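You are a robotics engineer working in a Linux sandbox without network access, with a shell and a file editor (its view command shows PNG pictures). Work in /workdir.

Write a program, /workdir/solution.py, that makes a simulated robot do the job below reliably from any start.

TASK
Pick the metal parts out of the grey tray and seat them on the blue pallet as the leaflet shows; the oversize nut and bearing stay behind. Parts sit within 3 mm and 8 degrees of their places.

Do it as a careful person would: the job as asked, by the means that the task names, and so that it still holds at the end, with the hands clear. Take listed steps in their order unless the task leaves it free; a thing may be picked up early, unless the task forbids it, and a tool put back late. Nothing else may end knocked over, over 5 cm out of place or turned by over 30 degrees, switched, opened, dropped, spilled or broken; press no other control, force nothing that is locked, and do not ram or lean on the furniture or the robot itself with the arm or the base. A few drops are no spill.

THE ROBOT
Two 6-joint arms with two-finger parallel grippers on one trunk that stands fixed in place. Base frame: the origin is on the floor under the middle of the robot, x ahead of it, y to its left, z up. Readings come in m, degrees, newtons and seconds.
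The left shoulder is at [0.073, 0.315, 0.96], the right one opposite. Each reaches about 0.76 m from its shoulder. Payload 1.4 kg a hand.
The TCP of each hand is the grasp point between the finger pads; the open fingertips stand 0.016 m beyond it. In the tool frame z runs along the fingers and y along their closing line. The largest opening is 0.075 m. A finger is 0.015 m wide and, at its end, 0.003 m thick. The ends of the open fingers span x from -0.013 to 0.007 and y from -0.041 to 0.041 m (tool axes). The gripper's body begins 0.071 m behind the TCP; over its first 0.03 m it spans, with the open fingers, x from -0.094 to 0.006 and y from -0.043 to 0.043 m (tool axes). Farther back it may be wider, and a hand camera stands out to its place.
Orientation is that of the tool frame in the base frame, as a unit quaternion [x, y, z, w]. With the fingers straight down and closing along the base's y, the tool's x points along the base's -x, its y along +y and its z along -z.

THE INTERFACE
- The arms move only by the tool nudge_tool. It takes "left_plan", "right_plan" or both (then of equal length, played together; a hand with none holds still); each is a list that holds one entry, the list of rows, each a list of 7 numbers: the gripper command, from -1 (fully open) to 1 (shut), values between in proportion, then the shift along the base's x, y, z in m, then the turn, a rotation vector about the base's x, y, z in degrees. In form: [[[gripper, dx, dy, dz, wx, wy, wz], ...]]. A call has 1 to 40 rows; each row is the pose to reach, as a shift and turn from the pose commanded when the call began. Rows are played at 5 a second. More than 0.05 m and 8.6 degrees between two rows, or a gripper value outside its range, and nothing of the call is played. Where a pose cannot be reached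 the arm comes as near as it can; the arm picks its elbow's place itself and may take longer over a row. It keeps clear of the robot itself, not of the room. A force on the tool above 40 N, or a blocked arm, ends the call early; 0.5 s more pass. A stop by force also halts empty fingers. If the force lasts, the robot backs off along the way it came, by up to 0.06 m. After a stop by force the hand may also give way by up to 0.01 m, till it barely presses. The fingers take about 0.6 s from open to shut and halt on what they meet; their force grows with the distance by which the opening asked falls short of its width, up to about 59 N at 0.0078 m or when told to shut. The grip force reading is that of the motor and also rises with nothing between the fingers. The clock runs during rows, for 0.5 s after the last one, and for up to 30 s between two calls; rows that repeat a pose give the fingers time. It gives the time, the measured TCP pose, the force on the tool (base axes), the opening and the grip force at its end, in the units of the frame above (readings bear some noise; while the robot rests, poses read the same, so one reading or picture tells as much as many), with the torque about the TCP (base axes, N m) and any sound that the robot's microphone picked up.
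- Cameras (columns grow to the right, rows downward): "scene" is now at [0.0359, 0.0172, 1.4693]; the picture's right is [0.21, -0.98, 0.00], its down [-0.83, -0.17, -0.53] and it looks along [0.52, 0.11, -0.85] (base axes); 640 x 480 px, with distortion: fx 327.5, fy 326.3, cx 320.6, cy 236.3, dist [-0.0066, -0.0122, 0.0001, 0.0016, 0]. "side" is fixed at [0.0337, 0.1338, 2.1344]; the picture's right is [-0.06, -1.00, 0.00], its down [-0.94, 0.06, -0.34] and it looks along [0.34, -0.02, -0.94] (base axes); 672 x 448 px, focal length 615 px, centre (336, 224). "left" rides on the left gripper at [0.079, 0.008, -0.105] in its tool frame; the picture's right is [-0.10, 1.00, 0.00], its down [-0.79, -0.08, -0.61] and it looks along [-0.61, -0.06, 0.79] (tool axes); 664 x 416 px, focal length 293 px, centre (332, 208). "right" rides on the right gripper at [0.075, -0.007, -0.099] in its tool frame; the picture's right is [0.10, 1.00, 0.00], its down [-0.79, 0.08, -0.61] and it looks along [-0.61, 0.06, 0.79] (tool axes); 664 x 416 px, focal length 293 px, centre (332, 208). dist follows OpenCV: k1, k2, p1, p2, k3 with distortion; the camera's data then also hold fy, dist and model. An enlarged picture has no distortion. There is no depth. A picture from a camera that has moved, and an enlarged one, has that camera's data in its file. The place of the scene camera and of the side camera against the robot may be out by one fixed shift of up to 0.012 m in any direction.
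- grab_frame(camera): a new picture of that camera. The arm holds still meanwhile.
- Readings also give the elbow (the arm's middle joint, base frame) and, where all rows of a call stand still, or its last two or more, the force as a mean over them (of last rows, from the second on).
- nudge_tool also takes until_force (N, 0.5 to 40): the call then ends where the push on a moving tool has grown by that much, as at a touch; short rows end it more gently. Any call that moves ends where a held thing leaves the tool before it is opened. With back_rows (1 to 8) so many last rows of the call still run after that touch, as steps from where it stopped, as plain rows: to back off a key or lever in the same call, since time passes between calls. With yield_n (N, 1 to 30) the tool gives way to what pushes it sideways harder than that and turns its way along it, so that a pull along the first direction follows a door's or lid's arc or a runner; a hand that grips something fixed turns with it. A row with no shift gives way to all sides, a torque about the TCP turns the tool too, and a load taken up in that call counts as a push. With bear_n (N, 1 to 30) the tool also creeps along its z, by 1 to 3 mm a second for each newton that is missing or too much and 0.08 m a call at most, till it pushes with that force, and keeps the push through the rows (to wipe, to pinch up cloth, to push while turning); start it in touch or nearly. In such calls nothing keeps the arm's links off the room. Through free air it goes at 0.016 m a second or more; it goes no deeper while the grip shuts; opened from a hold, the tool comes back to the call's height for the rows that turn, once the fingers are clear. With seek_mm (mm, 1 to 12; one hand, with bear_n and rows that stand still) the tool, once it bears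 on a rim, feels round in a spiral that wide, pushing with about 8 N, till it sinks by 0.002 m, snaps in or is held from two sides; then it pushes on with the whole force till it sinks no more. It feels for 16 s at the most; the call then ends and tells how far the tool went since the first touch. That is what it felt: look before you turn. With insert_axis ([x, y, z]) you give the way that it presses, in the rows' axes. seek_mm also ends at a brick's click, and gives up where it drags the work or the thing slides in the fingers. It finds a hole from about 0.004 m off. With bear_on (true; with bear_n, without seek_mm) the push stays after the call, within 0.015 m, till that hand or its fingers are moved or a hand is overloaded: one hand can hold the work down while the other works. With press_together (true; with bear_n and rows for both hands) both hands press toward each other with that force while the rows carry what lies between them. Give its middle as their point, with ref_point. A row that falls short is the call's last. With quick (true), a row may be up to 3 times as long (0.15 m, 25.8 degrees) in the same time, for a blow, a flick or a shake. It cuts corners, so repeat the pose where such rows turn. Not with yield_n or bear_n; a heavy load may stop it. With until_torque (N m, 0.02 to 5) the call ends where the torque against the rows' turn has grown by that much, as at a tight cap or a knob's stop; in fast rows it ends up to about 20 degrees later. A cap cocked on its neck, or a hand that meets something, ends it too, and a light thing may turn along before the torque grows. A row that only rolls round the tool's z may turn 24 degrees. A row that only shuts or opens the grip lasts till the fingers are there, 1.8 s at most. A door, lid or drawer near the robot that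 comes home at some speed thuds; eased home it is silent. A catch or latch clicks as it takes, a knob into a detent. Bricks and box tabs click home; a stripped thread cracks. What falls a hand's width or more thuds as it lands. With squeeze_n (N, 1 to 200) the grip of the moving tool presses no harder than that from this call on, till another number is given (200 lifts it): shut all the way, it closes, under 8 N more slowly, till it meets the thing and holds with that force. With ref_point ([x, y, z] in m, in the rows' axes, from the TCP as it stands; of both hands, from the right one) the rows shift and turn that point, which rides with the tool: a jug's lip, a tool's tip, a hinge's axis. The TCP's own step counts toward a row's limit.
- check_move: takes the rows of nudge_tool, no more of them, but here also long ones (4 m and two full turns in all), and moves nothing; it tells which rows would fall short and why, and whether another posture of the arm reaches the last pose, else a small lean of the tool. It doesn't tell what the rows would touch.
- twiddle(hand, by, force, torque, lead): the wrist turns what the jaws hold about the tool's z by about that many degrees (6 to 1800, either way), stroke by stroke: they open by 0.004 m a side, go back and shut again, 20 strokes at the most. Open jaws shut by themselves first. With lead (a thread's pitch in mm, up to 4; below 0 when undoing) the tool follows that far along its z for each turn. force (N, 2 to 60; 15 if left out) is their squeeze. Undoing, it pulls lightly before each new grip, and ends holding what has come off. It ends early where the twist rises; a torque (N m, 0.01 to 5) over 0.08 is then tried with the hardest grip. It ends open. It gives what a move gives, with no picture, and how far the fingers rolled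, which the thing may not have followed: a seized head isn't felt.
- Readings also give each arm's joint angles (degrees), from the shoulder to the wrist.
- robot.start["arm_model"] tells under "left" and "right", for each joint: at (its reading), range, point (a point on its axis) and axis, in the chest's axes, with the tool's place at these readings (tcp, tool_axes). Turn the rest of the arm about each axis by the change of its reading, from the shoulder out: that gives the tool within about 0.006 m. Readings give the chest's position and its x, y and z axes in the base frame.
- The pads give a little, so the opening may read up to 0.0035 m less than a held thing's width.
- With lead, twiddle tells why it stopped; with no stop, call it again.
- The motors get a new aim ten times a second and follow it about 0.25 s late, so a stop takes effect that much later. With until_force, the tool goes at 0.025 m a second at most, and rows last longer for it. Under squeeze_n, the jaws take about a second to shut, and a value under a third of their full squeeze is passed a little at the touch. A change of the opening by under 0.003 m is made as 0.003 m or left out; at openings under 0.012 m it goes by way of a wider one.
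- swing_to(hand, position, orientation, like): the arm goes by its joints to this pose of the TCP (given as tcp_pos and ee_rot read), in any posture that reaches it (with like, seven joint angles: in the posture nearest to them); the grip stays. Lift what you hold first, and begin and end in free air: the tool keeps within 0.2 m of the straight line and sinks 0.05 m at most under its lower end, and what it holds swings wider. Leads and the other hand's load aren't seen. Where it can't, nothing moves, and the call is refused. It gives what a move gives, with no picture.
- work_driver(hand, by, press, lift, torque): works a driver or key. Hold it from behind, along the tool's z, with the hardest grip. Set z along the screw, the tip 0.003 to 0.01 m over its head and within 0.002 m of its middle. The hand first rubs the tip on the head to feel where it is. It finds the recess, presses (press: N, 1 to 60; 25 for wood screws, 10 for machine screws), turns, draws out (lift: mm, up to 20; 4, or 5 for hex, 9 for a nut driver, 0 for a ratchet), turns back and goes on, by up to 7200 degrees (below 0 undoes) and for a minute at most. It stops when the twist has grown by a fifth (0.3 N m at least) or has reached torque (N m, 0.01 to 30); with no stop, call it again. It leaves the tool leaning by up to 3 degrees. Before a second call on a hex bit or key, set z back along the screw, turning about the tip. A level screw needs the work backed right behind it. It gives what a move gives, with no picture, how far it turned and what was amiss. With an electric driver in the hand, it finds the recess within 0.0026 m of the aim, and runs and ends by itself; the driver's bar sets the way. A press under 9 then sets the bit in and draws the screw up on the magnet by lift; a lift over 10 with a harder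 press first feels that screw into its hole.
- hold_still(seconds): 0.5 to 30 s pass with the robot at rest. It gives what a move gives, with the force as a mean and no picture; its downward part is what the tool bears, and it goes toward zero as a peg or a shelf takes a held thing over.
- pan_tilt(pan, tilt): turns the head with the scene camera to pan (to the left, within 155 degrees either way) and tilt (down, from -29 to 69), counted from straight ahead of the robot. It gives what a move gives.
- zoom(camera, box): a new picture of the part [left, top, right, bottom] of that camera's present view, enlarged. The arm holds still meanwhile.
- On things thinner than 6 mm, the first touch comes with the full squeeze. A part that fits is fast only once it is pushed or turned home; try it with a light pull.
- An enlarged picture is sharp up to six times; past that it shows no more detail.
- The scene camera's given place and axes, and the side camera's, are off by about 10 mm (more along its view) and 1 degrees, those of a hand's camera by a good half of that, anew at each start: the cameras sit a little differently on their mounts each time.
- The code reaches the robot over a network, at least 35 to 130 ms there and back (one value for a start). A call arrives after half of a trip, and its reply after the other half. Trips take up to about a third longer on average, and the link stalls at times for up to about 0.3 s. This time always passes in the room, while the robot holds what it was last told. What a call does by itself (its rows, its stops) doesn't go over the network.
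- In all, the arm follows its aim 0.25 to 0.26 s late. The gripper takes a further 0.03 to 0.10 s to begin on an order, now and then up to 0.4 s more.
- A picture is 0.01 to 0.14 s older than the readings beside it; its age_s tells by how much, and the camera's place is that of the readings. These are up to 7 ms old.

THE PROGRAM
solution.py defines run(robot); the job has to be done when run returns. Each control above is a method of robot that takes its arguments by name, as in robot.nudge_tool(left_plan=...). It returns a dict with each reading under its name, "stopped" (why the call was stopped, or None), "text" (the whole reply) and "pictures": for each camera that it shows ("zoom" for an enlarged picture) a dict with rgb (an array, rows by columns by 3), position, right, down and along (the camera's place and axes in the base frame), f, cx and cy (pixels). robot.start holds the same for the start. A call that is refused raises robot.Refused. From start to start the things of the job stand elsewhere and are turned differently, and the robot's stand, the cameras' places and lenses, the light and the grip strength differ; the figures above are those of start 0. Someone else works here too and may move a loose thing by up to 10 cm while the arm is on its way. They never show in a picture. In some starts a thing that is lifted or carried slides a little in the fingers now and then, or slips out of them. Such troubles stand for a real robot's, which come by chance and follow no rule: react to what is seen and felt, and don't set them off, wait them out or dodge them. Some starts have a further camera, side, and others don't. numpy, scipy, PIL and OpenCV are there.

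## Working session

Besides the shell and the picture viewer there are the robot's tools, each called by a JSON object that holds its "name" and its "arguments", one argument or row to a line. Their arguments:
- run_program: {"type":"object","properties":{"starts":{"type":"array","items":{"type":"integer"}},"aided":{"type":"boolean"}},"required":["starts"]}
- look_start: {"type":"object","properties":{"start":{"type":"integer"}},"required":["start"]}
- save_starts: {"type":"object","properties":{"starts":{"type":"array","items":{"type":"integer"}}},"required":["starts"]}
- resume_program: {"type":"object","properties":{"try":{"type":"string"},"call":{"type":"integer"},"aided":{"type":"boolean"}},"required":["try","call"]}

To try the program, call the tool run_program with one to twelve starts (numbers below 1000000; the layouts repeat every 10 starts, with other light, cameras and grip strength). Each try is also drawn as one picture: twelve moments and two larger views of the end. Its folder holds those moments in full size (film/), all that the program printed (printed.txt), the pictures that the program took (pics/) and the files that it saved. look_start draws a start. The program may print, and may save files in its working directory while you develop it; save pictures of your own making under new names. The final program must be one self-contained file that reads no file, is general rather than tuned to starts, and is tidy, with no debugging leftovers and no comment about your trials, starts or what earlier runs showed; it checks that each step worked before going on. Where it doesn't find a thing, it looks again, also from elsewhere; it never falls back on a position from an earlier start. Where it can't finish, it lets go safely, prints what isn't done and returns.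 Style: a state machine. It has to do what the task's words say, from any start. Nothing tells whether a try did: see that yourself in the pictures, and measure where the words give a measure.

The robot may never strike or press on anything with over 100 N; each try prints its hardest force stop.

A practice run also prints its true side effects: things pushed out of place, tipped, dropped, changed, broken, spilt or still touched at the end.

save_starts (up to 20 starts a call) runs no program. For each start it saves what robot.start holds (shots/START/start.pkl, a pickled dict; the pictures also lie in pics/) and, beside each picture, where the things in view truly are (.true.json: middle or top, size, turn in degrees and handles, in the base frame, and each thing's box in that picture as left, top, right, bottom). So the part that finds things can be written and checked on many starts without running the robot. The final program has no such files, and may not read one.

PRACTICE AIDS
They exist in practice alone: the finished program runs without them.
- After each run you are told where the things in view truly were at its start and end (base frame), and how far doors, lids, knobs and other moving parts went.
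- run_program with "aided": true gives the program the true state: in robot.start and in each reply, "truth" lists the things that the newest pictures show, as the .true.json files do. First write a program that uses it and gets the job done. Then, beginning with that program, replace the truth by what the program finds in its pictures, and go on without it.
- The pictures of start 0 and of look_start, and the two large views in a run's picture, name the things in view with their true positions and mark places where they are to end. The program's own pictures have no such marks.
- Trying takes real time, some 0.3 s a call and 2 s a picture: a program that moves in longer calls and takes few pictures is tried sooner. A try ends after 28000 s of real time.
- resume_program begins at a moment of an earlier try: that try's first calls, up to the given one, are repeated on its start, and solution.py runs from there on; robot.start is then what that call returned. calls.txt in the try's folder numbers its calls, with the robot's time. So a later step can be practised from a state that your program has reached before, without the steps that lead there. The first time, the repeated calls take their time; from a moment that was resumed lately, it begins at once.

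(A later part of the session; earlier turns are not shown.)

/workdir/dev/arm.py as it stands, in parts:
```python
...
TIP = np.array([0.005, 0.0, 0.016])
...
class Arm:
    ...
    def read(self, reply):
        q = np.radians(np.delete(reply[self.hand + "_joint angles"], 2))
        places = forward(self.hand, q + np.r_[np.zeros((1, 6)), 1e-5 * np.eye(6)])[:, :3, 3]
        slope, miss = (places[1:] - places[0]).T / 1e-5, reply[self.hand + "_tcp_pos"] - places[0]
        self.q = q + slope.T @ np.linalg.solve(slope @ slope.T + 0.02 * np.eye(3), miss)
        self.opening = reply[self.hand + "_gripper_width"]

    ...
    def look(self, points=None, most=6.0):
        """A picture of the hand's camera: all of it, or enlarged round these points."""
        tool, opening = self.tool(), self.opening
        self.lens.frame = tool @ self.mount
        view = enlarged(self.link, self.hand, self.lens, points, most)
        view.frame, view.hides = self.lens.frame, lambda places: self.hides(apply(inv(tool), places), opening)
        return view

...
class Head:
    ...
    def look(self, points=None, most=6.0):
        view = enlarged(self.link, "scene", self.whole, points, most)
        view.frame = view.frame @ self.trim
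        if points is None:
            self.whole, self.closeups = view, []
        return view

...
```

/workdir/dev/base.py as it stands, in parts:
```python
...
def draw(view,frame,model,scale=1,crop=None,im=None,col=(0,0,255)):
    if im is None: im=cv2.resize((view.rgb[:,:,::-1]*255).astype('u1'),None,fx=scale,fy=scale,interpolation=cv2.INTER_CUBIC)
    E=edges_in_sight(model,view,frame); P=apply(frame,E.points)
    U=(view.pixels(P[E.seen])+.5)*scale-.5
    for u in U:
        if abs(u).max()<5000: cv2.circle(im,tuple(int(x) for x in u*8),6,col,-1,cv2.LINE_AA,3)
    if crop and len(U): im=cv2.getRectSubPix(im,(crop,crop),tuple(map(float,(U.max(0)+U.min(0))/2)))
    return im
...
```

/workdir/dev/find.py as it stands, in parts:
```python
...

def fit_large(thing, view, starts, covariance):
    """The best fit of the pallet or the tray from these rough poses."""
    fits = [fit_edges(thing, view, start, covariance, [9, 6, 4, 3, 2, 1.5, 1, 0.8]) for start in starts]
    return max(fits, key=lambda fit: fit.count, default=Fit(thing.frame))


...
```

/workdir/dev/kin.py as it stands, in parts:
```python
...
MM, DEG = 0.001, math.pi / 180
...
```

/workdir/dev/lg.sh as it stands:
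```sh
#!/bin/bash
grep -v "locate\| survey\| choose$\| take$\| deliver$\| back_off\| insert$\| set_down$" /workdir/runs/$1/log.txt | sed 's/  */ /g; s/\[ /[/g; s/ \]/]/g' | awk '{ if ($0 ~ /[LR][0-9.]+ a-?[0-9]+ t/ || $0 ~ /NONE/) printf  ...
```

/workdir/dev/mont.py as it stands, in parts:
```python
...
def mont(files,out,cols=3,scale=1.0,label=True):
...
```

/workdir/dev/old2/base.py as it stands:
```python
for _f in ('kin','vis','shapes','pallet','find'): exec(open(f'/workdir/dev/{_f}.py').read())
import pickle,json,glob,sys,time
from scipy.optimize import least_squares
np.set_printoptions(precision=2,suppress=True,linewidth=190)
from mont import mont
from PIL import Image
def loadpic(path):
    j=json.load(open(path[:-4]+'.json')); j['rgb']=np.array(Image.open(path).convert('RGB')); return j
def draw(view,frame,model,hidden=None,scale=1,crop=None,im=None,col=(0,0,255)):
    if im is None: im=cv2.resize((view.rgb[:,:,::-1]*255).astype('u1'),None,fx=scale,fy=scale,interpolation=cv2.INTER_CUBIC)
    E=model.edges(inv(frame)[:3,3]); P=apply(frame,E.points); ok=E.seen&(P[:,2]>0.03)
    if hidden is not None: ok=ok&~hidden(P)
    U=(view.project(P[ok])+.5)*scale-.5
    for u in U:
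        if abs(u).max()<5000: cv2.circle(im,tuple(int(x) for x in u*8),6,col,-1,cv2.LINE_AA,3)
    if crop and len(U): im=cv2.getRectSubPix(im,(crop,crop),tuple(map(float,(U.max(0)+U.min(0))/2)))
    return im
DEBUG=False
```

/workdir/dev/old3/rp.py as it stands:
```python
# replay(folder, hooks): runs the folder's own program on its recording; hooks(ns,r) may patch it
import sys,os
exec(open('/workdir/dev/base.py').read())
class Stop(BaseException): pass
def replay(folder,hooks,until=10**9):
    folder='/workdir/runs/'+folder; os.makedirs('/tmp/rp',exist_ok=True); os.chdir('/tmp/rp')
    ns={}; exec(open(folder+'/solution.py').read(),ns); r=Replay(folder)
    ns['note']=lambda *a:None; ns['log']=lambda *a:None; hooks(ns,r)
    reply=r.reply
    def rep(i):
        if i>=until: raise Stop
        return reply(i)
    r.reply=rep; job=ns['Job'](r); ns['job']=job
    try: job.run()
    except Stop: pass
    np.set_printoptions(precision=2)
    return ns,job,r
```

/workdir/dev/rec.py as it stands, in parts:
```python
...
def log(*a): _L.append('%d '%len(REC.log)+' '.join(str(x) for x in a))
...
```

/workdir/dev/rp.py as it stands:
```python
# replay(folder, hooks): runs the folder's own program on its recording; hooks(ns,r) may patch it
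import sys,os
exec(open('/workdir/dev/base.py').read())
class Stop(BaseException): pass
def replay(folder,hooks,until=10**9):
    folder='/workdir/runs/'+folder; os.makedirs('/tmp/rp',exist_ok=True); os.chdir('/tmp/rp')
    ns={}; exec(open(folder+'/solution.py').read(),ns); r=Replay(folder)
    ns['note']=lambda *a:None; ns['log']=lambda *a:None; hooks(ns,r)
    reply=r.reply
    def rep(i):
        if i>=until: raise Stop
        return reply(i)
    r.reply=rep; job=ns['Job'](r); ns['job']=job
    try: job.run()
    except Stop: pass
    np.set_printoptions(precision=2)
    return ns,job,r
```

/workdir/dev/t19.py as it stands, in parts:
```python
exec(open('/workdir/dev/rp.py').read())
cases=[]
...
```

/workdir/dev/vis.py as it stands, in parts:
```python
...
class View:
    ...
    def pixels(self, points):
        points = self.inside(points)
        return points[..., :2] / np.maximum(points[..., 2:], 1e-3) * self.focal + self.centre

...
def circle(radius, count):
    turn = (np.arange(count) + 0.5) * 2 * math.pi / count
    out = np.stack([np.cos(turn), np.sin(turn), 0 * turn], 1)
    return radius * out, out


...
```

View /tmp/m.png

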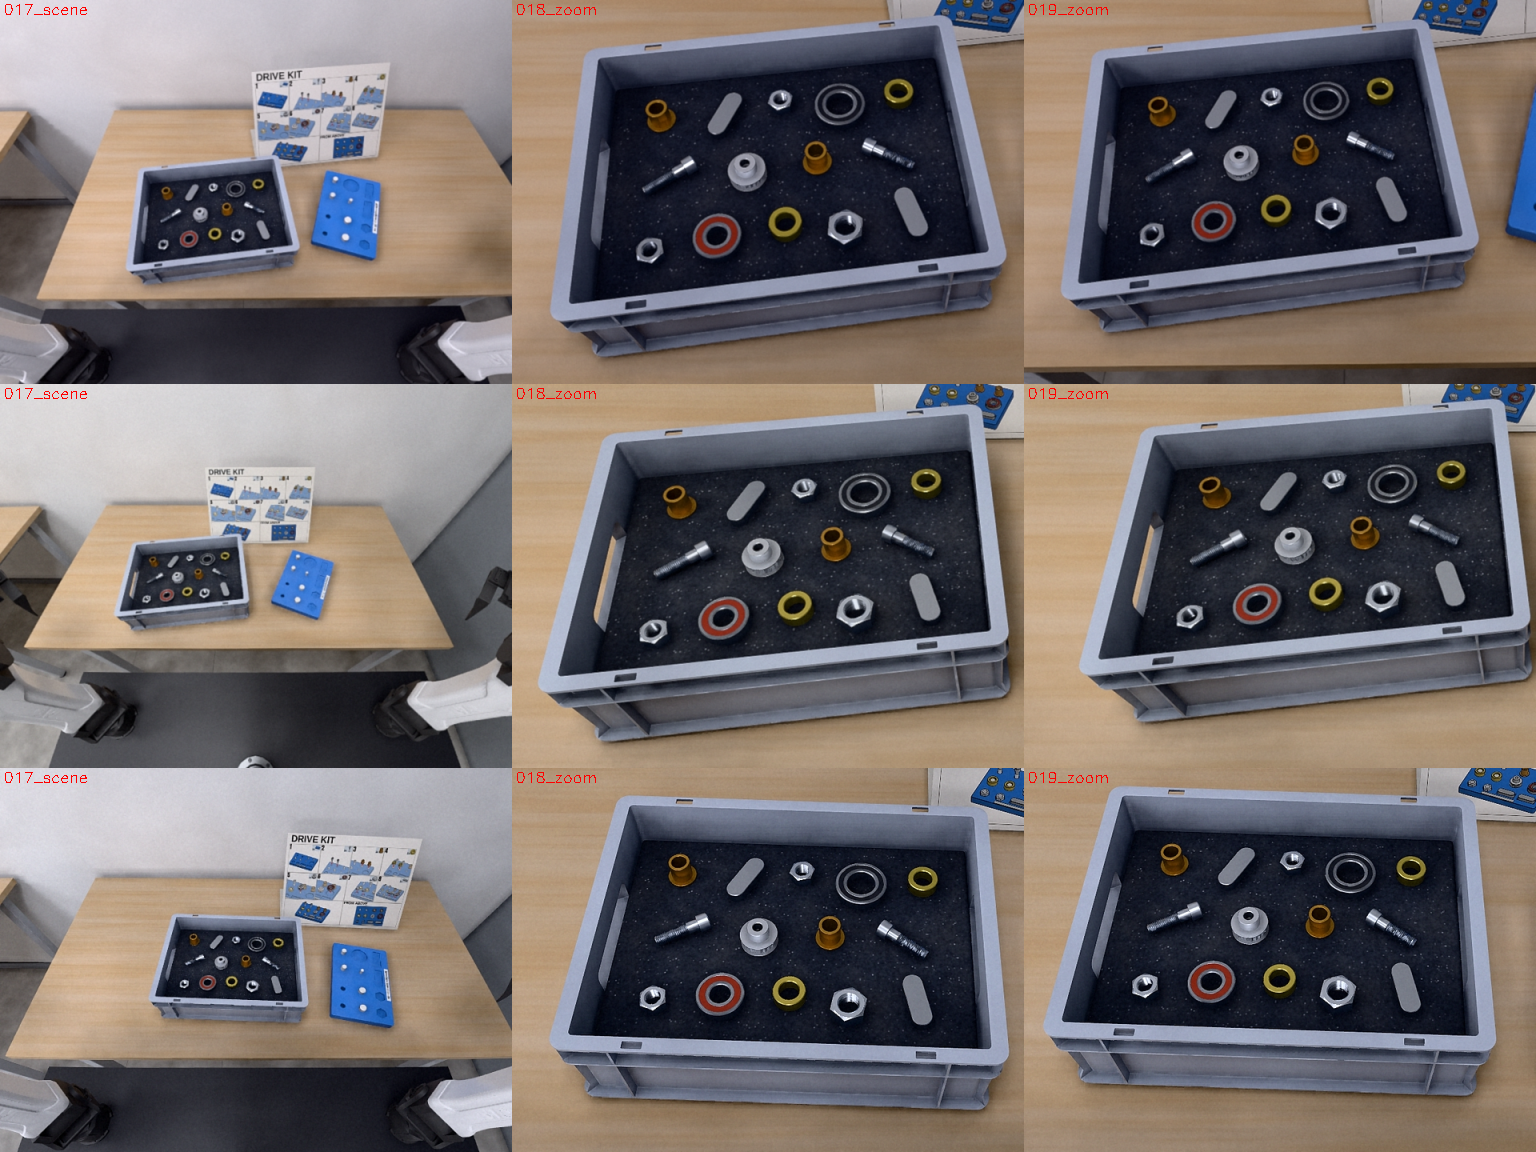

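```bash
cd /workdir/dev; export OMP_NUM_THREADS=1; cat > t21.py <<'E'
exec(open('/workdir/dev/rp.py').read())
ims=[]
for s in (21,26,27,20,22,23,24):
    def hooks(ns,r):
        old=ns['fit_large']
        def fl(thing,view,starts,cov):
            f=old(thing,view,starts,cov); print(s,type(thing).__name__,round(f.share,2),f.frame[:3,3],f.frame[:3,2])
            if r.i==18: ims.append(draw(view,f.frame,thing))
            return f
        ns['fit_large']=fl
    replay('019_start%d'%s,hooks,19)
mont(ims[:4],'/tmp/m.png',2,1)
E
python t21.py
```

```text
21 Tray 0.78 [0.4 0.1 0.9] [-0. -0.  1.]
21 Tray 0.16 [0.4 0.1 0.9] [-0.  0.  1.]
21 Tray 0.11 [0.4 0.1 0.9] [ 0. -0.  1.]
21 Tray 0.35 [0.8 0.  0.1] [-0. -0.  1.]
21 Tray 0.12 [ 0.8 -0.   0.1] [-0. -0.  1.]
26 Tray 0.73 [0.5 0.2 0.8] [-0. -0.  1.]
26 Tray 0.14 [0.5 0.3 0.8] [-0. -0.  1.]
26 Tray 0.11 [0.5 0.2 0.8] [-0. -0.  1.]
26 Tray 0.13 [ 1.1  0.3 -0.1] [0. 0. 1.]
26 Tray 0.06 [ 1.1  0.3 -0.1] [-0. -0.  1.]
27 Tray 0.79 [0.5 0.1 0.9] [-0. -0.  1.]
27 Tray 0.17 [0.5 0.1 0.9] [-0.  0.  1.]
27 Tray 0.12 [0.4 0.1 0.9] [-0. -0.  1.]
27 Tray 0.32 [0.9 0.4 0.2] [-0. -0.  1.]
27 Tray 0.25 [0.9 0.4 0.2] [0. 0. 1.]
20 Tray 0.99 [0.5 0.3 0.9] [ 0. -0.  1.]
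20 Pallet 0.88 [ 0.5 -0.1  0.8] [ 0. -0.  1.]
20 Tray 0.98 [0.5 0.3 0.9] [0. 0. 1.]
22 Tray 0.98 [0.5 0.2 0.9] [ 0. -0.  1.]
22 Pallet 0.9 [ 0.5 -0.3  0.8] [-0.  0.  1.]
22 Tray 0.98 [0.5 0.1 0.9] [0. 0. 1.]
23 Tray 1.0 [0.5 0.  0.9] [-0.  0.  1.]
23 Pallet 0.78 [ 0.4 -0.4  0.8] [-0.  0.  1.]
23 Tray 1.0 [0.5 0.  0.9] [-0. -0.  1.]
24 Tray 0.97 [0.5 0.2 0.9] [-0. -0.  1.]
24 Pallet 0.76 [ 0.5 -0.3  0.8] [ 0. -0.  1.]
24 Tray 0.97 [0.5 0.2 0.9] [0. 0. 1.]
```

View /tmp/m.png

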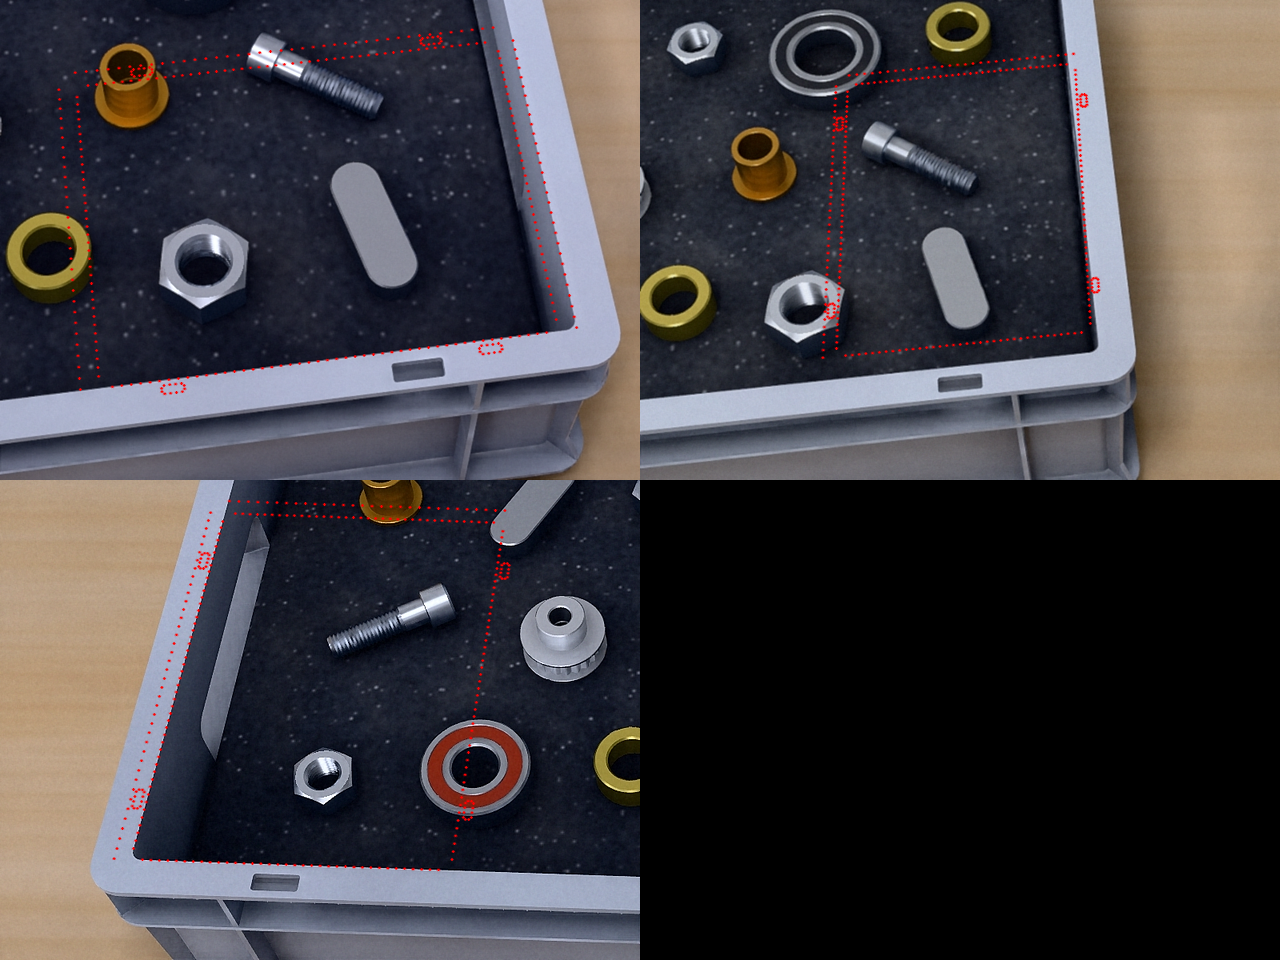

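```bash
cd /workdir/dev; export OMP_NUM_THREADS=1; cat > t21.py <<'E'
exec(open('/workdir/dev/rp.py').read())
ims=[]
for s in (21,26,27):
    def hooks(ns,r):
        old=ns['fit_large']
        def fl(thing,view,starts,cov):
            f=old(thing,view,starts,cov); print(s,r.i,type(thing).__name__,round(f.share,2),f.frame[:3,3]*1e3,starts[0][:3,3]*1e3)
            im=draw(view,starts[0],thing,col=(0,255,0)); ims.append(draw(view,f.frame,thing,im=im))
            raise Stop
        ns['fit_large']=fl
    replay('019_start%d'%s,hooks,19)
mont(ims[:4],'/tmp/m.png',2,1)
E
python t21.py
```

```text
21 15 Tray 0.78 [420.7 119.3 856.2] [420.  120.  855.3]
26 15 Tray 0.73 [497.3 239.5 844.2] [498.  246.  840.2]
27 15 Tray 0.79 [469.   71.1 871.9] [468.   72.  870.6]
```

View /tmp/m.png

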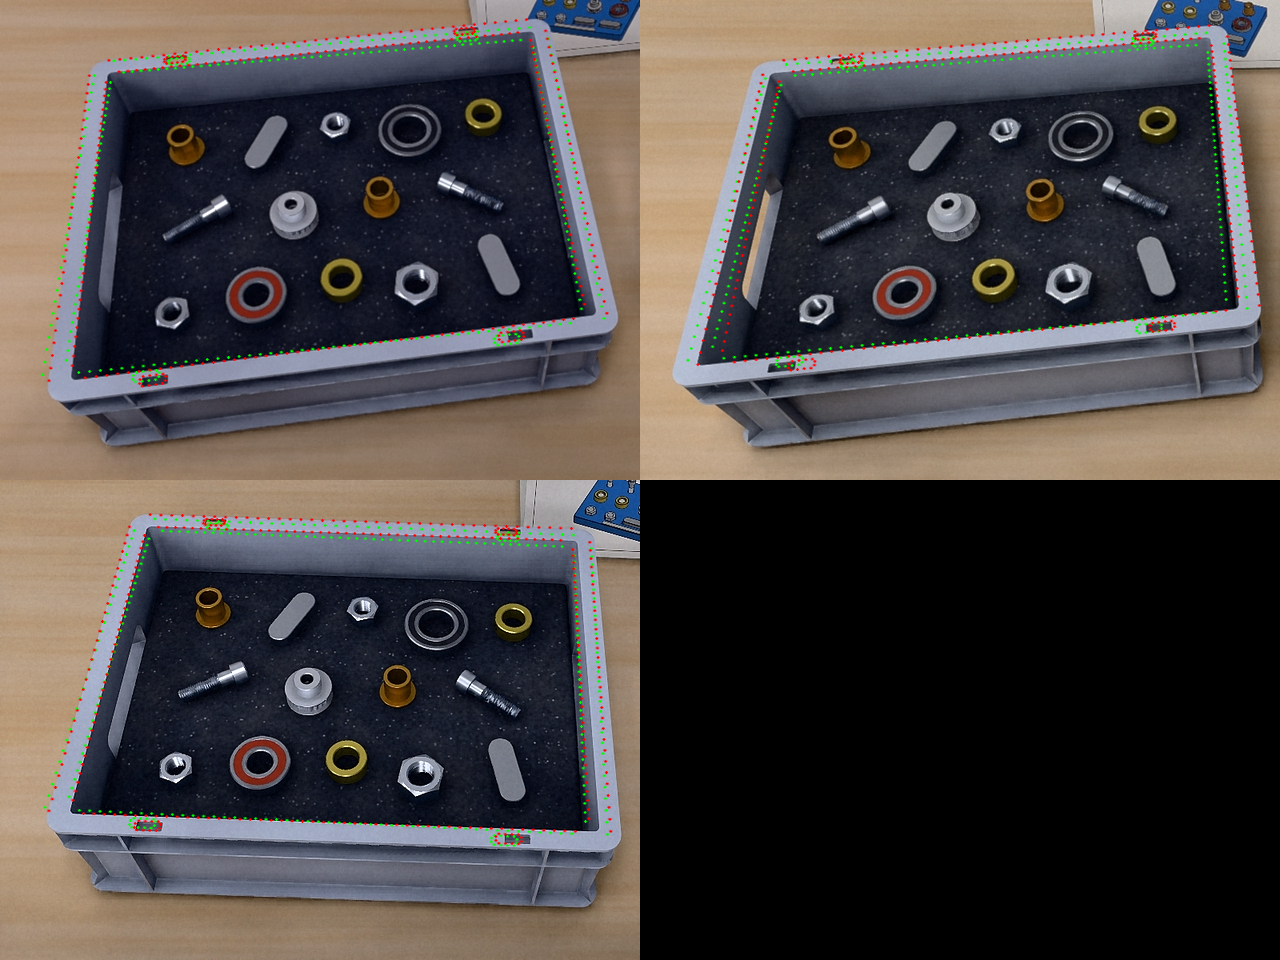

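```bash
cd /workdir; dev/lg.sh 019_start22 | cut -c1-900
```

```text
 | prepare | calibrate
57 screw L6.6 a90 t3 j6=-49 w18 @0.48,0.29,0.82 | take screw 0.83 [2.2 -1.7 0.] | miss [0.4 -1.3 1.4] | grip 16.5 off [-1.6 -0. -1.]
62 L6.5 a90 t3 j6=39 w18 @0.24,-0.09,0.75 | down [-0.3 0.6 -1.4]
72 screw R3.5 a54 t-31 j6=40 w18 @0.24,-0.09,0.75 | take screw 0.86 [-1.2 2.7 0.] | miss [-1.8 -1. 0.8] | grip 16.5 off [1.8 -1.1 0.]
77 R2.6 a54 t55 j6=-4 w18 seat | line_up | held screw 0.78 [-0. 0.3 0.2 -0.4 -1.2 1.1] | pallet 0.89 [-1.4 -0.8 1. 0.4 0.4 -0.2] | held screw 0.83 [-0.2 -0. 0.1 -0. -0.9 0.1] | pallet 0.76 [2.2 0.9 0.4 -0.1 -0.1 0.4] | miss [-4. 1.2 -3.8] | miss [-2. 0.2 -2.] | miss [-0.2 0.2 -0.5] | in [2.8 -0.3 -0.9]
94 screw L7.9 a102 t15 j6=86 w18 @0.48,0.01,0.82 | take screw 0.84 [0.7 -0.9 0.] | miss [-0.8 -1.3 8.3] | miss [1.5 0.9 -1.5] | grip 16.8 off [-1.1 -0.5 1.8]
100 L6.7 a102 t15 j6=1 w18 @0.24,0.45,0.75 | down [-1.2 -2.3 6.6]
110 screw L3.4 a54 t-31 j6=-0 w18 @0.24,0.45,0.75 | take screw 0.74 [1.2 -1.7 0.] | miss [-1.1 -3.5 10.4]
120 screw L3.4 a54 t-31 j6=-0 w18 @0.24,0.45,0.75 | take screw 0.73 [1.2 -1.7 0.] | miss [-1. -2.7 10.4]
130 screw L6.5 a54 t-31 j6=-0 w18 @0.24,0.45,0.75 | take screw 0.74 [1.2 -2. 0.] | miss [-1.4 -3.8 10.2]
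140 screw L4.4 a54 t-31 j6=-0 w18 @0.24,0.45,0.75 | take screw 0.73 [1.2 -2. 0.] | miss [-0.8 -3.1 10.3]
150 screw L4.7 a54 t-31 j6=-0 w18 @0.24,0.45,0.75 | take screw 0.73 [1.5 -2. 0.] | miss [-1.7 -3.4 9.9]
160 screw L7.5 a54 t-31 j6=-0 w18 @0.24,0.45,0.75 | take screw 0.74 [1.5 -1.7 0.] | miss [-0.2 -2.3 10.4]
170 screw L6.2 a54 t-31 j6=-0 w18 @0.24,0.45,0.75 | take screw 0.74 [1.5 -1.7 0.] | miss [-1.7 -3.4 10.4]
180 bush R2.3 a32 t31 j6=-2 w22 @0.50,0.11,0.81 | take bush 0.89 [-0.2 6. 1.6] | miss [-0.8 -0.8 2.3] | miss [0.4 1.4 2.9] | miss [1.6 -1.4 0.1] | grip 20.3 off [1. -2.3 0.6]
187 R0.9 a32 t32 j6=-3 w22 seat | line_up | held bush 0.87 [1.2 0.2 -1.4 -0.2 0.3 0.3] | pallet 0.84 [0.3 -0.5 0.2 0.2 0.1 -0.1] | held bush 0.89 [-0. -0. 0. -0. -0. 0.1] | pallet 0.80 [1.7 0.5 -0. -0.1 0.1 0.3] | miss [-0.8 -0.7 -0.8] | in [0.1 0. 0.3]
203 bush L2.9 a32 t31 j6=-2 w22 @0.57,0.28,0.81 | take bush 0.82 [3.3 -1.5 0.5] | miss [1. -1.6 10.7]
213 bush L2.9 a32 t31 j6=10 w22 @0.57,0.28,0.81 | take bush 0.82 [3.2 -0.7 0.4] | miss [0.4 -1.9 10.5]
223 bush L2.9 a32 t31 j6=10 w22 @0.57,0.28,0.81 | take bush 0.83 [3.4 -0.6 0.5] | miss [-0.1 -2.3 11.4]
233 bush L5.6 a11 t11 j6=10 w22 @0.57,0.28,0.81 | take bush 0.05 [-0.8 -12.2 -0.2] | RECENTRE [-12.6 -409.8 127.8 6.2 -3.1 44.]
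242 bush L4.3 a32 t31 j6=10 w22 @0.57,0.28,0.81 | take bush 0.82 [2.4 -0.7 0.4] | miss [2.2 -0.7 10.2]
252 bush L5.2 a11 t11 j6=10 w22 @0.57,0.28,0.81 | take bush 0.80 [-9.5 -0.5 -0.3] | miss [2.1 -0.4 10.5]
262 bush L5.7 a32 t31 j6=25 w22 @0.57,0.28,0.81 | take bush 0.80 [3.1 -0.2 0.3] | miss [2.1 1. 10.7]
272 bush L5.9 a32 t31 j6=24 w22 @0.57,0.28,0.81 | take bush 0.81 [3.4 -0.1 0.4] | miss [1.5 -0.5 9.8]
282 collar R1.8 a32 t31 j6=-17 w32 @0.43,0.15,0.81 | take collar 0.42 [-2.7 7.2 1.4] | miss [0.3 0.4 2.3] | miss [-0.4 1.1 2.] | grip 30.2 off [-0.6 1.1 -0.4]
288 R0.9 a32 t32 j6=7 w32 seat | line_up | held collar 0.91 [-0.6 0.1 -4.4 -0.6 0.1 0.8] | pallet 0.86 [-1.9 -1.7 -0.1 0.4 0.2 -0.3] | held collar 0.93 [0. -0. -0. -0.1 0.1 0.1] | pallet 0.85 [0.7 0.2 -0.1 -0.1 0.2 0.3] | miss [-0.8 0.4 -0.2] | in [-0.3 -1. 0.]
304 collar L4.9 a32 t32 j6=-18 w32 @0.57,0.02,0.81 | take collar 0.82 [1.1 -4.7 0.5] | miss [1.7 0.2 13.1]
314 collar L4.9 a32 t32 j6=-22 w32 @0.57,0.02,0.81 | take collar 0.83 [1.9 -5.4 0.2] | miss [1.6 -0.1 11.3]
324 collar R4.3 a32 t32 j6=29 w32 @0.57,0.02,0.81 | take collar 0.83 [2.7 2.9 0.2] | miss [0.4 1.9 1.] | grip 0.0 off [-12.9 6.3 -2.4]
334 collar R6.6 a32 t31 j6=-23 w32 @0.57,0.02,0.81 | take collar 0.70 [0.8 8.8 0.4]
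342 collar L7.6 a32 t32 j6=-34 w32 @0.57,0.02,0.81 | take collar 0.80 [1.3 -6. 0.2] | miss [1.5 -1. 11.9]
352 collar R6.5 a32 t32 j6=29 w32 @0.57,0.02,0.81 | take collar 0.78 [2.8 3.5 0.3] | miss [-0.2 0.3 7.4] | miss [1.3 -2. 3.] | miss [-0. 0.8 2.6] | miss [-1.3 0.5 -1.8] | grip 30.7 off [1. 2.5 1.9]
360 R2.1 a32 t32 j6=-31 w32 seat | line_up | held collar 0.93 [1.7 0.2 -3.7 -0.3 1.1 0.4] | pallet 0.82 [-14.2 -5.8 0.6 0.2 0.2 1.9] | held collar 0.93 [0.2 -0. -0.3 -0.1 0.1 0.1] | pallet 0.80 [0.2 -0.1 -0.1 -0.1 0. -0.] | miss [0.6 -1.1 0.7] | miss [-1.8 1.3 -0.8] | miss [-2.6 -1.4 -2.3] | miss [0.2 1. 0.8] | in [0.8 1.7 0.1] | still bearing 0.13 0.0 | still pulley 0.18 0.13 | still oversize bearing 0.14 0.23 | still key 0.26 0.47 | still oversize nut 0.14 0.01 | still key 0.26 0.0 | still bush 0.16 0.0 | still nut 0.32 0.0 | still nut 0.19 0.09
385 pulley R2.2 a32 t31 j6=5 w22 @0.52,0.09,0.81 | take pulley 0.64 [0.3 4.9 1.6] | miss [2.1 2.3 15.5]
395 pulley R2.3 a32 t31 j6=-1 w22 @0.52,0.09,0.81 | take pulley 0.65 [0.3 5. 1.6] | miss [0.9 3.3 11.9]
405 pulley R2.3 a32 t31 j6=5 w22 @0.52,0.09,0.81 | take pulley 0.57 [1.1 5.3 1.1] | miss [1.7 2.7 14.1]
415 pulley R5.1 a32 t31 j6=12 w22 @0.52,0.09,0.81 | take pulley 0.64 [0.7 4.5 1.5] | miss [-2.2 -1. 6.9] | miss [3. 0.8 4.2] | miss [-0.2 0.9 -1.5] | grip 20.3 off [-0.6 1.4 1.3]
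422 R2.2 a32 t32 j6=3 w22 seat | line_up | held pulley 0.73 [1.1 0.2 -1.5 -0.1 0.5 0.2] | pallet 0.78 [-1.1 -1. 0.3 0.4 0.1 -0.1] | held pulley 0.72 [0. -0. -0.1 0.1 -0.1 -0.1] | pallet 0.79 [0.7 -0.5 1.2 0. -0.1 -0.3] | miss [0.1 -0.4 0.7] | in [-0.2 2. -1.3]
438 bearing R2.6 a32 t32 j6=-23 w47 @0.45,0.13,0.81 | take bearing 0.54 [-2.4 8.9 0.6] | miss [-0.2 0.7 2.1] | miss [2.3 0.3 2.7] | miss [-2. 0.2 -3.3] | miss [1.6 -0.9 0.1] | grip 46.1 off [0.8 -1.9 -0.]
446 R1.4 a32 t32 j6=-51 w47 seat | line_up | held bearing 0.82 [2.5 0.2 -5.4 -0.6 0.1 0.8] | pallet 0.83 [1.4 0.5 0.3 0.3 -0.1 0.] | held bearing 0.75 [0. 0. -0.2 -0.1 -0.2 0.2] | pallet 0.78 [1.9 0.9 0.5 -0.1 0.1 0.3] | miss [-2.7 0.6 -1.9] | miss [-0.6 -1.7 0.6] | miss [-1.5 0.7 -1.] | miss [1.9 -1.1 1.5] | miss [-0.8 0.8 -0.4] | in [-0.5 1.1 2.7] | wiggled [0.3 0.7 1.6] | sits pulley 0.85 [0.1 -0.1 -0.1] 3.1
467 nut L3.0 a0 t0 j6=-39 w24 @0.46,0.19,0.81 | take nut 0.85 [-0.3 -2. 0.8] | miss [2.4 -0.2 9.4]
477 nut L3.0 a0 t0 j6=-38 w24 @0.46,0.19,0.81 | take nut 0.83 [-0.1 -1.9 0.8] | miss [2.4 0.1 9.3]
487 nut L3.0 a0 t0 j6=-37 w24 @0.46,0.19,0.81 | take nut 0.82 [-0.4 -2.1 0.8] | miss [2.4 -0. 8.8] | sits pulley 0.86 [0.2 -0.1 -0.1] 3.91
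497 nut L6.3 a32 t31 j6=1 w24 @0.59,0.04,0.81 | take nut 0.84 [1.8 -3.9 1.7] | miss [1.5 -0.1 9.7]
507 nut L6.3 a0 t0 j6=-38 w24 @0.46,0.19,0.81 | take nut 0.83 [-0.9 -2.1 1.] | miss [2.5 0.2 9.5]
517 nut L5.8 a0 t0 j6=-37 w24 @0.46,0.19,0.81 | take nut 0.84 [-0.4 -2.1 0.8] | miss [2. -0.6 10.4] | sits pulley 0.83 [0.2 -0.1 -0.1] 3.13
527 nut L5.5 a0 t0 j6=-39 w24 @0.46,0.19,0.81 | take nut 0.84 [-0.4 -2.2 0.7] | miss [2.1 -0.1 9.7]
537 nut L7.2 a0 t0 j6=-39 w24 @0.46,0.19,0.81 | take nut 0.81 [-0.1 -1.6 0.8] | miss [2.4 -0.1 9.1]
547 nut L3.0 a0 t1 j6=-38 w24 @0.46,0.19,0.81 | take nut 0.84 [-0.7 -2.3 0.7] | miss [2.6 0. 9.2]
557 nut L3.0 a0 t1 j6=-37 w24 @0.46,0.19,0.81 | take nut 0.81 [-0.1 -2.2 0.9] | miss [2.5 -0.1 9.5] | sits pulley 0.85 [0.2 -0.1 -0.1] 3.04
567 nut L3.0 a0 t1 j6=-39 w24 @0.46,0.19,0.81 | take nut 0.82 [-0.2 -2.3 0.8] | miss [2.5 0.2 10.4]
577 nut L7.1 a0 t1 j6=-39 w24 @0.46,0.19,0.81 | take nut 0.82 [-0.2 -2.1 0.9] | miss [2.3 -0.3 9.6] | sits pulley 0.86 [0.2 -0.1 -0.1] 3.81
587 nut L6.2 a11 t12 j6=17 w24 @0.46,0.19,0.81 | take nut 0.75 [1.1 -1. 0.8] | miss [2.4 0.4 9.9]
597 nut L6.9 a11 t12 j6=17 w24 @0.46,0.19,0.81 | take nut 0.75 [1.1 -1.1 0.9] | miss [2. -0.1 9.5]
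607 nut L6.3 a0 t1 j6=-39 w24 @0.46,0.19,0.81 | take nut 0.82 [-0.4 -2.3 0.8] | miss [2.3 0.4 9.2]
617 nut L6.9 a11 t12 j6=16 w24 @0.46,0.19,0.81 | take nut 0.79 [1.1 -1.2 0.8] | miss [2.2 0. 9.8]
627 key R0.0 a0 t2 j6=29 w20 @0.42,-0.06,0.81 | take key 0.80 [0.8 1.7 -0.6] | miss [0.4 1.8 2.7] | miss [0.7 -1.2 0.6] | grip 19.4 off [-0.2 -1.3 -0.1]
633 R0.3 a0 t0 j6=-56 w20 seat | line_up | held key 0.92 [-1. 0.2 1.5 -0.2 -1.6 0.4] | pallet 0.83 [-0. -0.2 -1.1 0.6 0.2 0.] | held key 0.94 [-0.1 0. 0.2 -0.3 -0.1 0.1] | pallet 0.81 [1.6 0.8 0.2 -0.2 0.1 0.3] | miss [-2.3 1.2 -1.9] | miss [2.1 -0.5 0.7] | miss [-1. 1.5 -3.5] | miss [1.3 -1.1 1.6] | miss [-0.3 1.4 -0.7] | in [-0.3 -1.9 0.9]
653 key L6.7 a21 t24 j6=-17 w20 @0.59,0.10,0.81 | take key 0.87 [2.5 -3. 0.6] | miss [3.2 0. 22.7]
663 key L6.7 a21 t24 j6=-17 w20 @0.59,0.10,0.81 | take key 0.88 [2.6 -3.2 0.3] | miss [-0.2 0.4 14.9]
673 key L6.7 a21 t24 j6=-17 w20 @0.59,0.10,0.81 | take key 0.87 [1.9 -2.5 0.3] | miss [3.1 -1.2 21.4]
683 key L9.4 a32 t34 j6=-17 w20 @0.59,0.10,0.81 | take key 0.69 [1.8 -2.8 0.3] | miss [1.9 0.8 10.9]
693 key L11.6 a21 t24 j6=-17 w20 @0.59,0.10,0.81 | take key 0.88 [2.5 -3. 0.1] | miss [-1.3 0.8 13.8]
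703 key L11.0 a21 t24 j6=-17 w20 @0.59,0.10,0.81 | take key 0.91 [2.2 -2.8 0.2] | miss [-0.7 1.5 12.3]
713 key L10.6 a21 t24 j6=-17 w20 @0.59,0.10,0.81 | take key 0.84 [2.5 -2.9 0.2] | miss [-0.6 0.4 13.9]
723 key L8.8 a21 t24 j6=-17 w20 @0.59,0.10,0.81 | take key 0.86 [2.4 -2.9 0.4] | miss [0.9 0.2 13.] | finish
```

```bash
cd /workdir/dev; export OMP_NUM_THREADS=1; cat > t22.py <<'E'
exec(open('/workdir/dev/rp.py').read())
ims=[]
for s in range(20,30):
    def hooks(ns,r):
        A=ns['Arm']; old=A.find_fingertips; look=A.look; V=[]
        def lk(self,*a): V.append(look(self,*a)); return V[-1]
        A.look=lk
        def ff(self):
            m=self.mount.copy(); ok=old(self); print(s,self.hand,ok,m[:3,3]*1e3,(self.mount-m)[:3,3]*1e3)
            v=V[-1]; im=(v.rgb[:,:,::-1]**.6*255).astype('u1').copy(); v.frame=self.mount
            for u in v.pixels(TIP+np.outer([-1,1],Y)*(self.opening/2+.0015)): cv2.circle(im,tuple(int(x) for x in u),3,(0,0,255),-1)
            if s in(22,23,24,28): ims.append(im)
            return ok
        A.find_fingertips=ff
    replay('019_start%d'%s,hooks,13)
mont(ims,'/tmp/m.png',2,.8)
E
python t22.py
```

```text
20 left True [  79.1    8.4 -103.8] [-3.9 -1.7 -2.9]
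20 right True [  78.7   -8.4 -105. ] [-3.3  6.3  6.1]
21 left True [  79.3    8.9 -103.7] [-0.8  1.6  8.1]
21 right True [  79.4   -9.1 -105. ] [ 3.8  2.7 -2.4]
22 left True [  78.4    6.7 -103.6] [ 4.1  3.5 -5.8]
22 right True [  80.   -7. -105.] [-3.  -5.   9.4]
23 left True [  79.     8.4 -104. ] [ 4.5 -0.8  3.7]
23 right True [  79.4   -8.5 -105. ] [4.  0.8 5.2]
24 left True [  80.2    7.7 -103.9] [-2.5 -4.4  3.9]
24 right True [  78.2   -7.5 -104.9] [  2.1  -4.1 -11.2]
25 left True [  78.5    7.1 -104. ] [ 0.2 -1.8  2.9]
25 right True [  79.9   -7.5 -105. ] [-3.4  1.2 -0.8]
26 left True [  80.1    7.9 -103.8] [ 2.6 -0.4 -2.9]
26 right True [  78.4   -7.7 -104.9] [ 3.7 -5.2 -1.2]
27 left True [  79.     6.7 -103.8] [-6.9  2.3  7.5]
27 right True [  79.8   -6.8 -105. ] [ 5.3 -1.2 -6.8]
28 left True [  79.6    8.2 -104. ] [-3.4 -1.6  6.9]
28 right True [  78.8   -8.  -105. ] [-5.7 -0.   1.2]
29 left True [  78.2    8.2 -103.9] [-1.6 -4.7  5.8]
29 right True [  79.3   -8.6 -104. ] [  6.2   3.7 -11.2]
```

```bash
cd /workdir/dev; export OMP_NUM_THREADS=1; cat > t23.py <<'E'
exec(open('/workdir/dev/rp.py').read())
s,hand,lo,hi=sys.argv[1],sys.argv[2],int(sys.argv[3]),int(sys.argv[4])
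def hooks(ns,r):
    A=ns['Arm']; old=A.send
    def send(self,cmds,**k):
        ok=old(self,cmds,**k)
        if self.hand==hand and r.i>=lo:
            a=r.log[r.i-1][2]; extra=[l for l in a['text'].split('\n') if not any(l.startswith(k) for k in('left_','right_','time','chest','head'))]
            print(r.i,len(r.log[r.i-1][1][hand+'_plan'][0]),'q',self.q/DEG,'q-cmd',(self.q-self.command)/DEG,'F',a[hand+'_force'],extra)
        return ok
    A.send=send
replay(s,hooks,hi)
E
python t23.py 019_start22 left 56 125 | cut -c1-330;  python t23.py 019_start22 left 228 240 | cut -c1-530
```

```text
58 22 q [ 10.2  51.2  52.7  77.1  87.  -48.9] q-cmd [-0.2 -0.3  0.   0.6  0.4  0.2] F [-7.8, 1.9, -0.9] ["left joints allow a turn about the tool's z of: [60.0, -170.0]"]
60 8 q [ 10.7  52.6  63.4  64.8  86.6 -51.3] q-cmd [-0.2 -0.6 -0.6  0.5  0.1  0.3] F [-4.6, 0.8, 1.9] ["left joints allow a turn about the tool's z of: [60.0, -170.0]"]
61 2 q [ 10.7  52.6  63.6  64.5  86.7 -51.3] q-cmd [-0.1 -0.7 -0.4  0.2  0.2  0.3] F [2.3, -0.4, 2.6] ["left joints allow a turn about the tool's z of: [60.0, -170.0]"]
62 4 q [ 10.7  51.8  60.2  69.3  86.6 -51.3] q-cmd [-0.3  1.   0.7 -0.4  0.2  0.3] F [-0.4, 0.2, -3.1] ["left joints allow a turn about the tool's z of: [60.0, -170.0]"]
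63 21 q [58.6 59.2 56.6 63.  91.9 38.8] q-cmd [-0.  -0.8 -0.3  0.1 -0.3 -0.4] F [0.7, -1.6, 1.4] ["left joints allow a turn about the tool's z of: [160.0, -80.0]"]
64 5 q [58.3 61.6 59.4 58.1 92.1 38.9] q-cmd [ 0.3 -0.8 -0.   0.  -0.2 -0.3] F [0.1, -1.3, 1.5] ["left joints allow a turn about the tool's z of: [160.0, -80.0]"]
65 3 q [58.4 62.3 59.7 57.3 92.  38.9] q-cmd [ 0.3 -0.9 -0.2  0.6  0.4 -0.4] F [-1.8, 1.3, 3.1] ["left joints allow a turn about the tool's z of: [160.0, -80.0]"]
66 2 q [58.3 62.7 59.6 57.4 92.  38.9] q-cmd [ 0.3 -0.6 -0.3  0.7  0.4 -0.4] F [-3.1, 4.4, 1.8] ["left joints allow a turn about the tool's z of: [160.0, -80.0]"]
67 4 q [58.2 61.  57.6 61.5 92.  38.9] q-cmd [ 0.2  1.1  0.1 -0.1  0.3 -0.2] F [0.2, 0.7, -1.8] ["left joints allow a turn about the tool's z of: [160.0, -80.0]"]
68 36 q [-51.8   2.2  91.8  80.   90.2   0.4] q-cmd [ 0.5  0.8 -0.6  0.3  0.5  0.7] F [3.2, 3.6, 3.0] ["left joints allow a turn about the tool's z of: [120.0, -120.0]"]
95 24 q [ 29.3  57.   40.8  83.4 105.8  85.3] q-cmd [-0.3 -0.7  0.4  0.1 -0.5 -0.4] F [-10.2, 6.6, -2.5] ["left joints allow a turn about the tool's z of: [10.0, -30.0]"]
97 9 q [ 29.5  65.1  37.5  78.4 106.   86.6] q-cmd [-0.1 -0.3 -0.5  0.9 -0.4 -0.3] F [-4.4, 3.3, 0.3] ["left joints allow a turn about the tool's z of: [10.0, -30.0]"]
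98 4 q [ 29.2  65.5  38.9  76.5 106.   86.7] q-cmd [ 0.2 -1.   0.1 -0.  -0.3 -0.1] F [-4.0, 1.5, 1.9] ["left joints allow a turn about the tool's z of: [10.0, -30.0]"]
99 2 q [ 29.2  65.4  39.1  76.4 106.1  86.6] q-cmd [ 0.2 -1.1  0.2 -0.1 -0.3 -0.2] F [-0.2, 0.7, 2.1] ["left joints allow a turn about the tool's z of: [10.0, -30.0]"]
100 4 q [ 29.   68.   29.3  84.2 106.   86.7] q-cmd [ 0.1  1.2 -1.9  0.8 -0.4 -0.1] F [-0.1, 0.0, 0.5] ["left joints allow a turn about the tool's z of: [0.0, -30.0]"]
101 28 q [-39.3  15.2 134.4  17.8  90.5   1.3] q-cmd [ 0.2 -0.3 -0.5  0.4  0.3  0.3] F [0.6, 0.1, 1.3] ["left joints allow a turn about the tool's z of: [120.0, -120.0]"]
102 5 q [-39.2  20.4 136.1  11.3  90.4   1.3] q-cmd [-0.2 -0.8 -0.6  1.5  0.3  0.3] F [1.7, 0.5, 4.9] ["left joints allow a turn about the tool's z of: [0.0, -120.0]"]
103 4 q [-39.1  20.4 136.1  11.3  90.4   1.3] q-cmd [ 0.5 -2.7 -1.   3.8  0.3  0.3] F [2.0, -0.8, 6.3] ["left hand out of reach, approached as far as the arm can: row 2 (row 2: the arm would meet the robot's body; short by 0.003 m and 0.0 degrees)", "left joints allow a turn about the tool's z of: [0.0, -120.0]"]
104 2 q [-39.2  20.4 136.1  11.3  90.4   1.3] q-cmd [ 0.4 -2.7 -1.   3.8  0.2  0.3] F [0.3, 1.4, 4.1] ["left joints allow a turn about the tool's z of: [0.0, -120.0]"]
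105 4 q [-39.   13.9 133.9  20.6  90.4   1.2] q-cmd [ 0.4 -1.  -0.2  2.4  0.3  0.1] F [-2.5, -1.5, -1.6] ["left joints allow a turn about the tool's z of: [120.0, -120.0]"]
106 11 q [-51.6   2.1  90.2  82.2  90.1  -0. ] q-cmd [ 0.6  0.6 -1.4  1.9  0.4  0.2] F [1.1, 2.0, -0.3] ["left joints allow a turn about the tool's z of: [120.0, -120.0]"]
111 10 q [-38.7  52.6  77.2  85.4  90.4  -0.7] q-cmd [ 0.  -1.7  0.3  2.  -0.6 -0.5] F [-3.6, -3.5, 1.6] ["left joints allow a turn about the tool's z of: [120.0, -120.0]"]
113 9 q [-39.8  59.7  78.7  76.3  89.5   1.6] q-cmd [ 0.5 -1.9  0.2  1.8  0.1 -0.3] F [0.4, -1.1, 2.2] ["left joints allow a turn about the tool's z of: [120.0, -120.0]"]
114 2 q [-39.8  59.8  78.7  76.3  89.5   1.6] q-cmd [ 0.6 -1.9  0.2  1.8  0.1 -0.3] F [-0.4, -0.4, 1.0] ["left joints allow a turn about the tool's z of: [120.0, -120.0]"]
115 4 q [-39.6  56.   78.5  81.2  89.1   1.7] q-cmd [ 0.4  0.1  0.2  1.1 -0.1 -0.2] F [-2.1, -2.0, -1.3] ["left joints allow a turn about the tool's z of: [120.0, -120.0]"]
116 10 q [-51.5   2.4  89.7  81.9  90.3   0.2] q-cmd [ 0.7  1.  -2.7  2.2  0.   0.4] F [1.1, 1.2, 0.6] ["left joints allow a turn about the tool's z of: [120.0, -120.0]"]
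121 10 q [-38.8  52.3  77.7  85.1  90.3  -0.8] q-cmd [-0.1 -1.9  0.6  1.8 -0.7 -0.6] F [-2.7, -2.1, 1.6] ["left joints allow a turn about the tool's z of: [120.0, -120.0]"]
123 9 q [-39.8  59.8  78.7  76.3  89.6   1.6] q-cmd [ 0.5 -1.8 -0.1  1.9  0.2 -0.4] F [-0.1, 0.7, 2.1] ["left joints allow a turn about the tool's z of: [120.0, -120.0]"]
124 2 q [-39.8  59.9  78.6  76.3  89.6   1.6] q-cmd [ 0.5 -1.7 -0.1  1.9  0.2 -0.4] F [-0.6, -0.9, 1.3] ["left joints allow a turn about the tool's z of: [120.0, -120.0]"]
125 4 q [-39.7  56.2  79.   81.2  89.2   1.6] q-cmd [ 0.3  0.2  0.1  1.2 -0.1 -0.3] F [0.4, -1.2, -1.3] ["left joints allow a turn about the tool's z of: [120.0, -120.0]"]
228 4 q [ 4.3 39.8 78.4 34.5 96.2 10.8] q-cmd [ 0.3  1.1 -2.   2.4 -0.4 -0.2] F [-1.4, 0.3, -2.9] ["left joints allow a turn about the tool's z of: [130.0, -110.0]"]
229 19 q [-51.6   2.6  89.2  82.6  90.1   0. ] q-cmd [ 0.7  1.1 -3.2  2.3  0.4  0.3] F [2.4, 2.8, 1.9] ["left joints allow a turn about the tool's z of: [120.0, -120.0]"]
234 18 q [ 2.8 68.3 17.  87.3 91.4 10.1] q-cmd [  0.1   5.6 -13.    8.9  -0.5  -0.2] F [2.5, -0.1, 0.7] ["left joints allow a turn about the tool's z of: [130.0, -110.0]"]
236 18 q [ 2.8 67.5 17.6 85.6 91.4 10.2] q-cmd [ 55.   66.1 -74.8   5.9   1.7  10.4] F [0.1, 1.1, -0.2] ['left hand out of reach, approached as far as the arm can: row 1 (row 1: joint 4 at its end (1 is at the shoulder); short by 0.012 m and 1.0 degrees)', "left joints allow a turn about the tool's z of: [130.0, -110.0]"]
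237 12 q [ 2.7 67.2 20.4 85.3 91.4 10.1] q-cmd [ 55.   65.7 -72.    5.6   1.7  10.3] F [4.0, -0.5, -1.4] ['left hand out of reach, approached as far as the arm can: row 1 (row 1: joint 4 at its end (1 is at the shoulder); short by 0.004 m and 2.0 degrees)', "left joints allow a turn about the tool's z of: [130.0, -110.0]"]
238 13 q [-51.9   1.7  91.9  80.1  90.    0.2] q-cmd [ 0.4  0.2 -0.5  0.4  0.3  0.5] F [-1.3, -3.8, -5.4] ["left joints allow a turn about the tool's z of: [120.0, -120.0]"]
```

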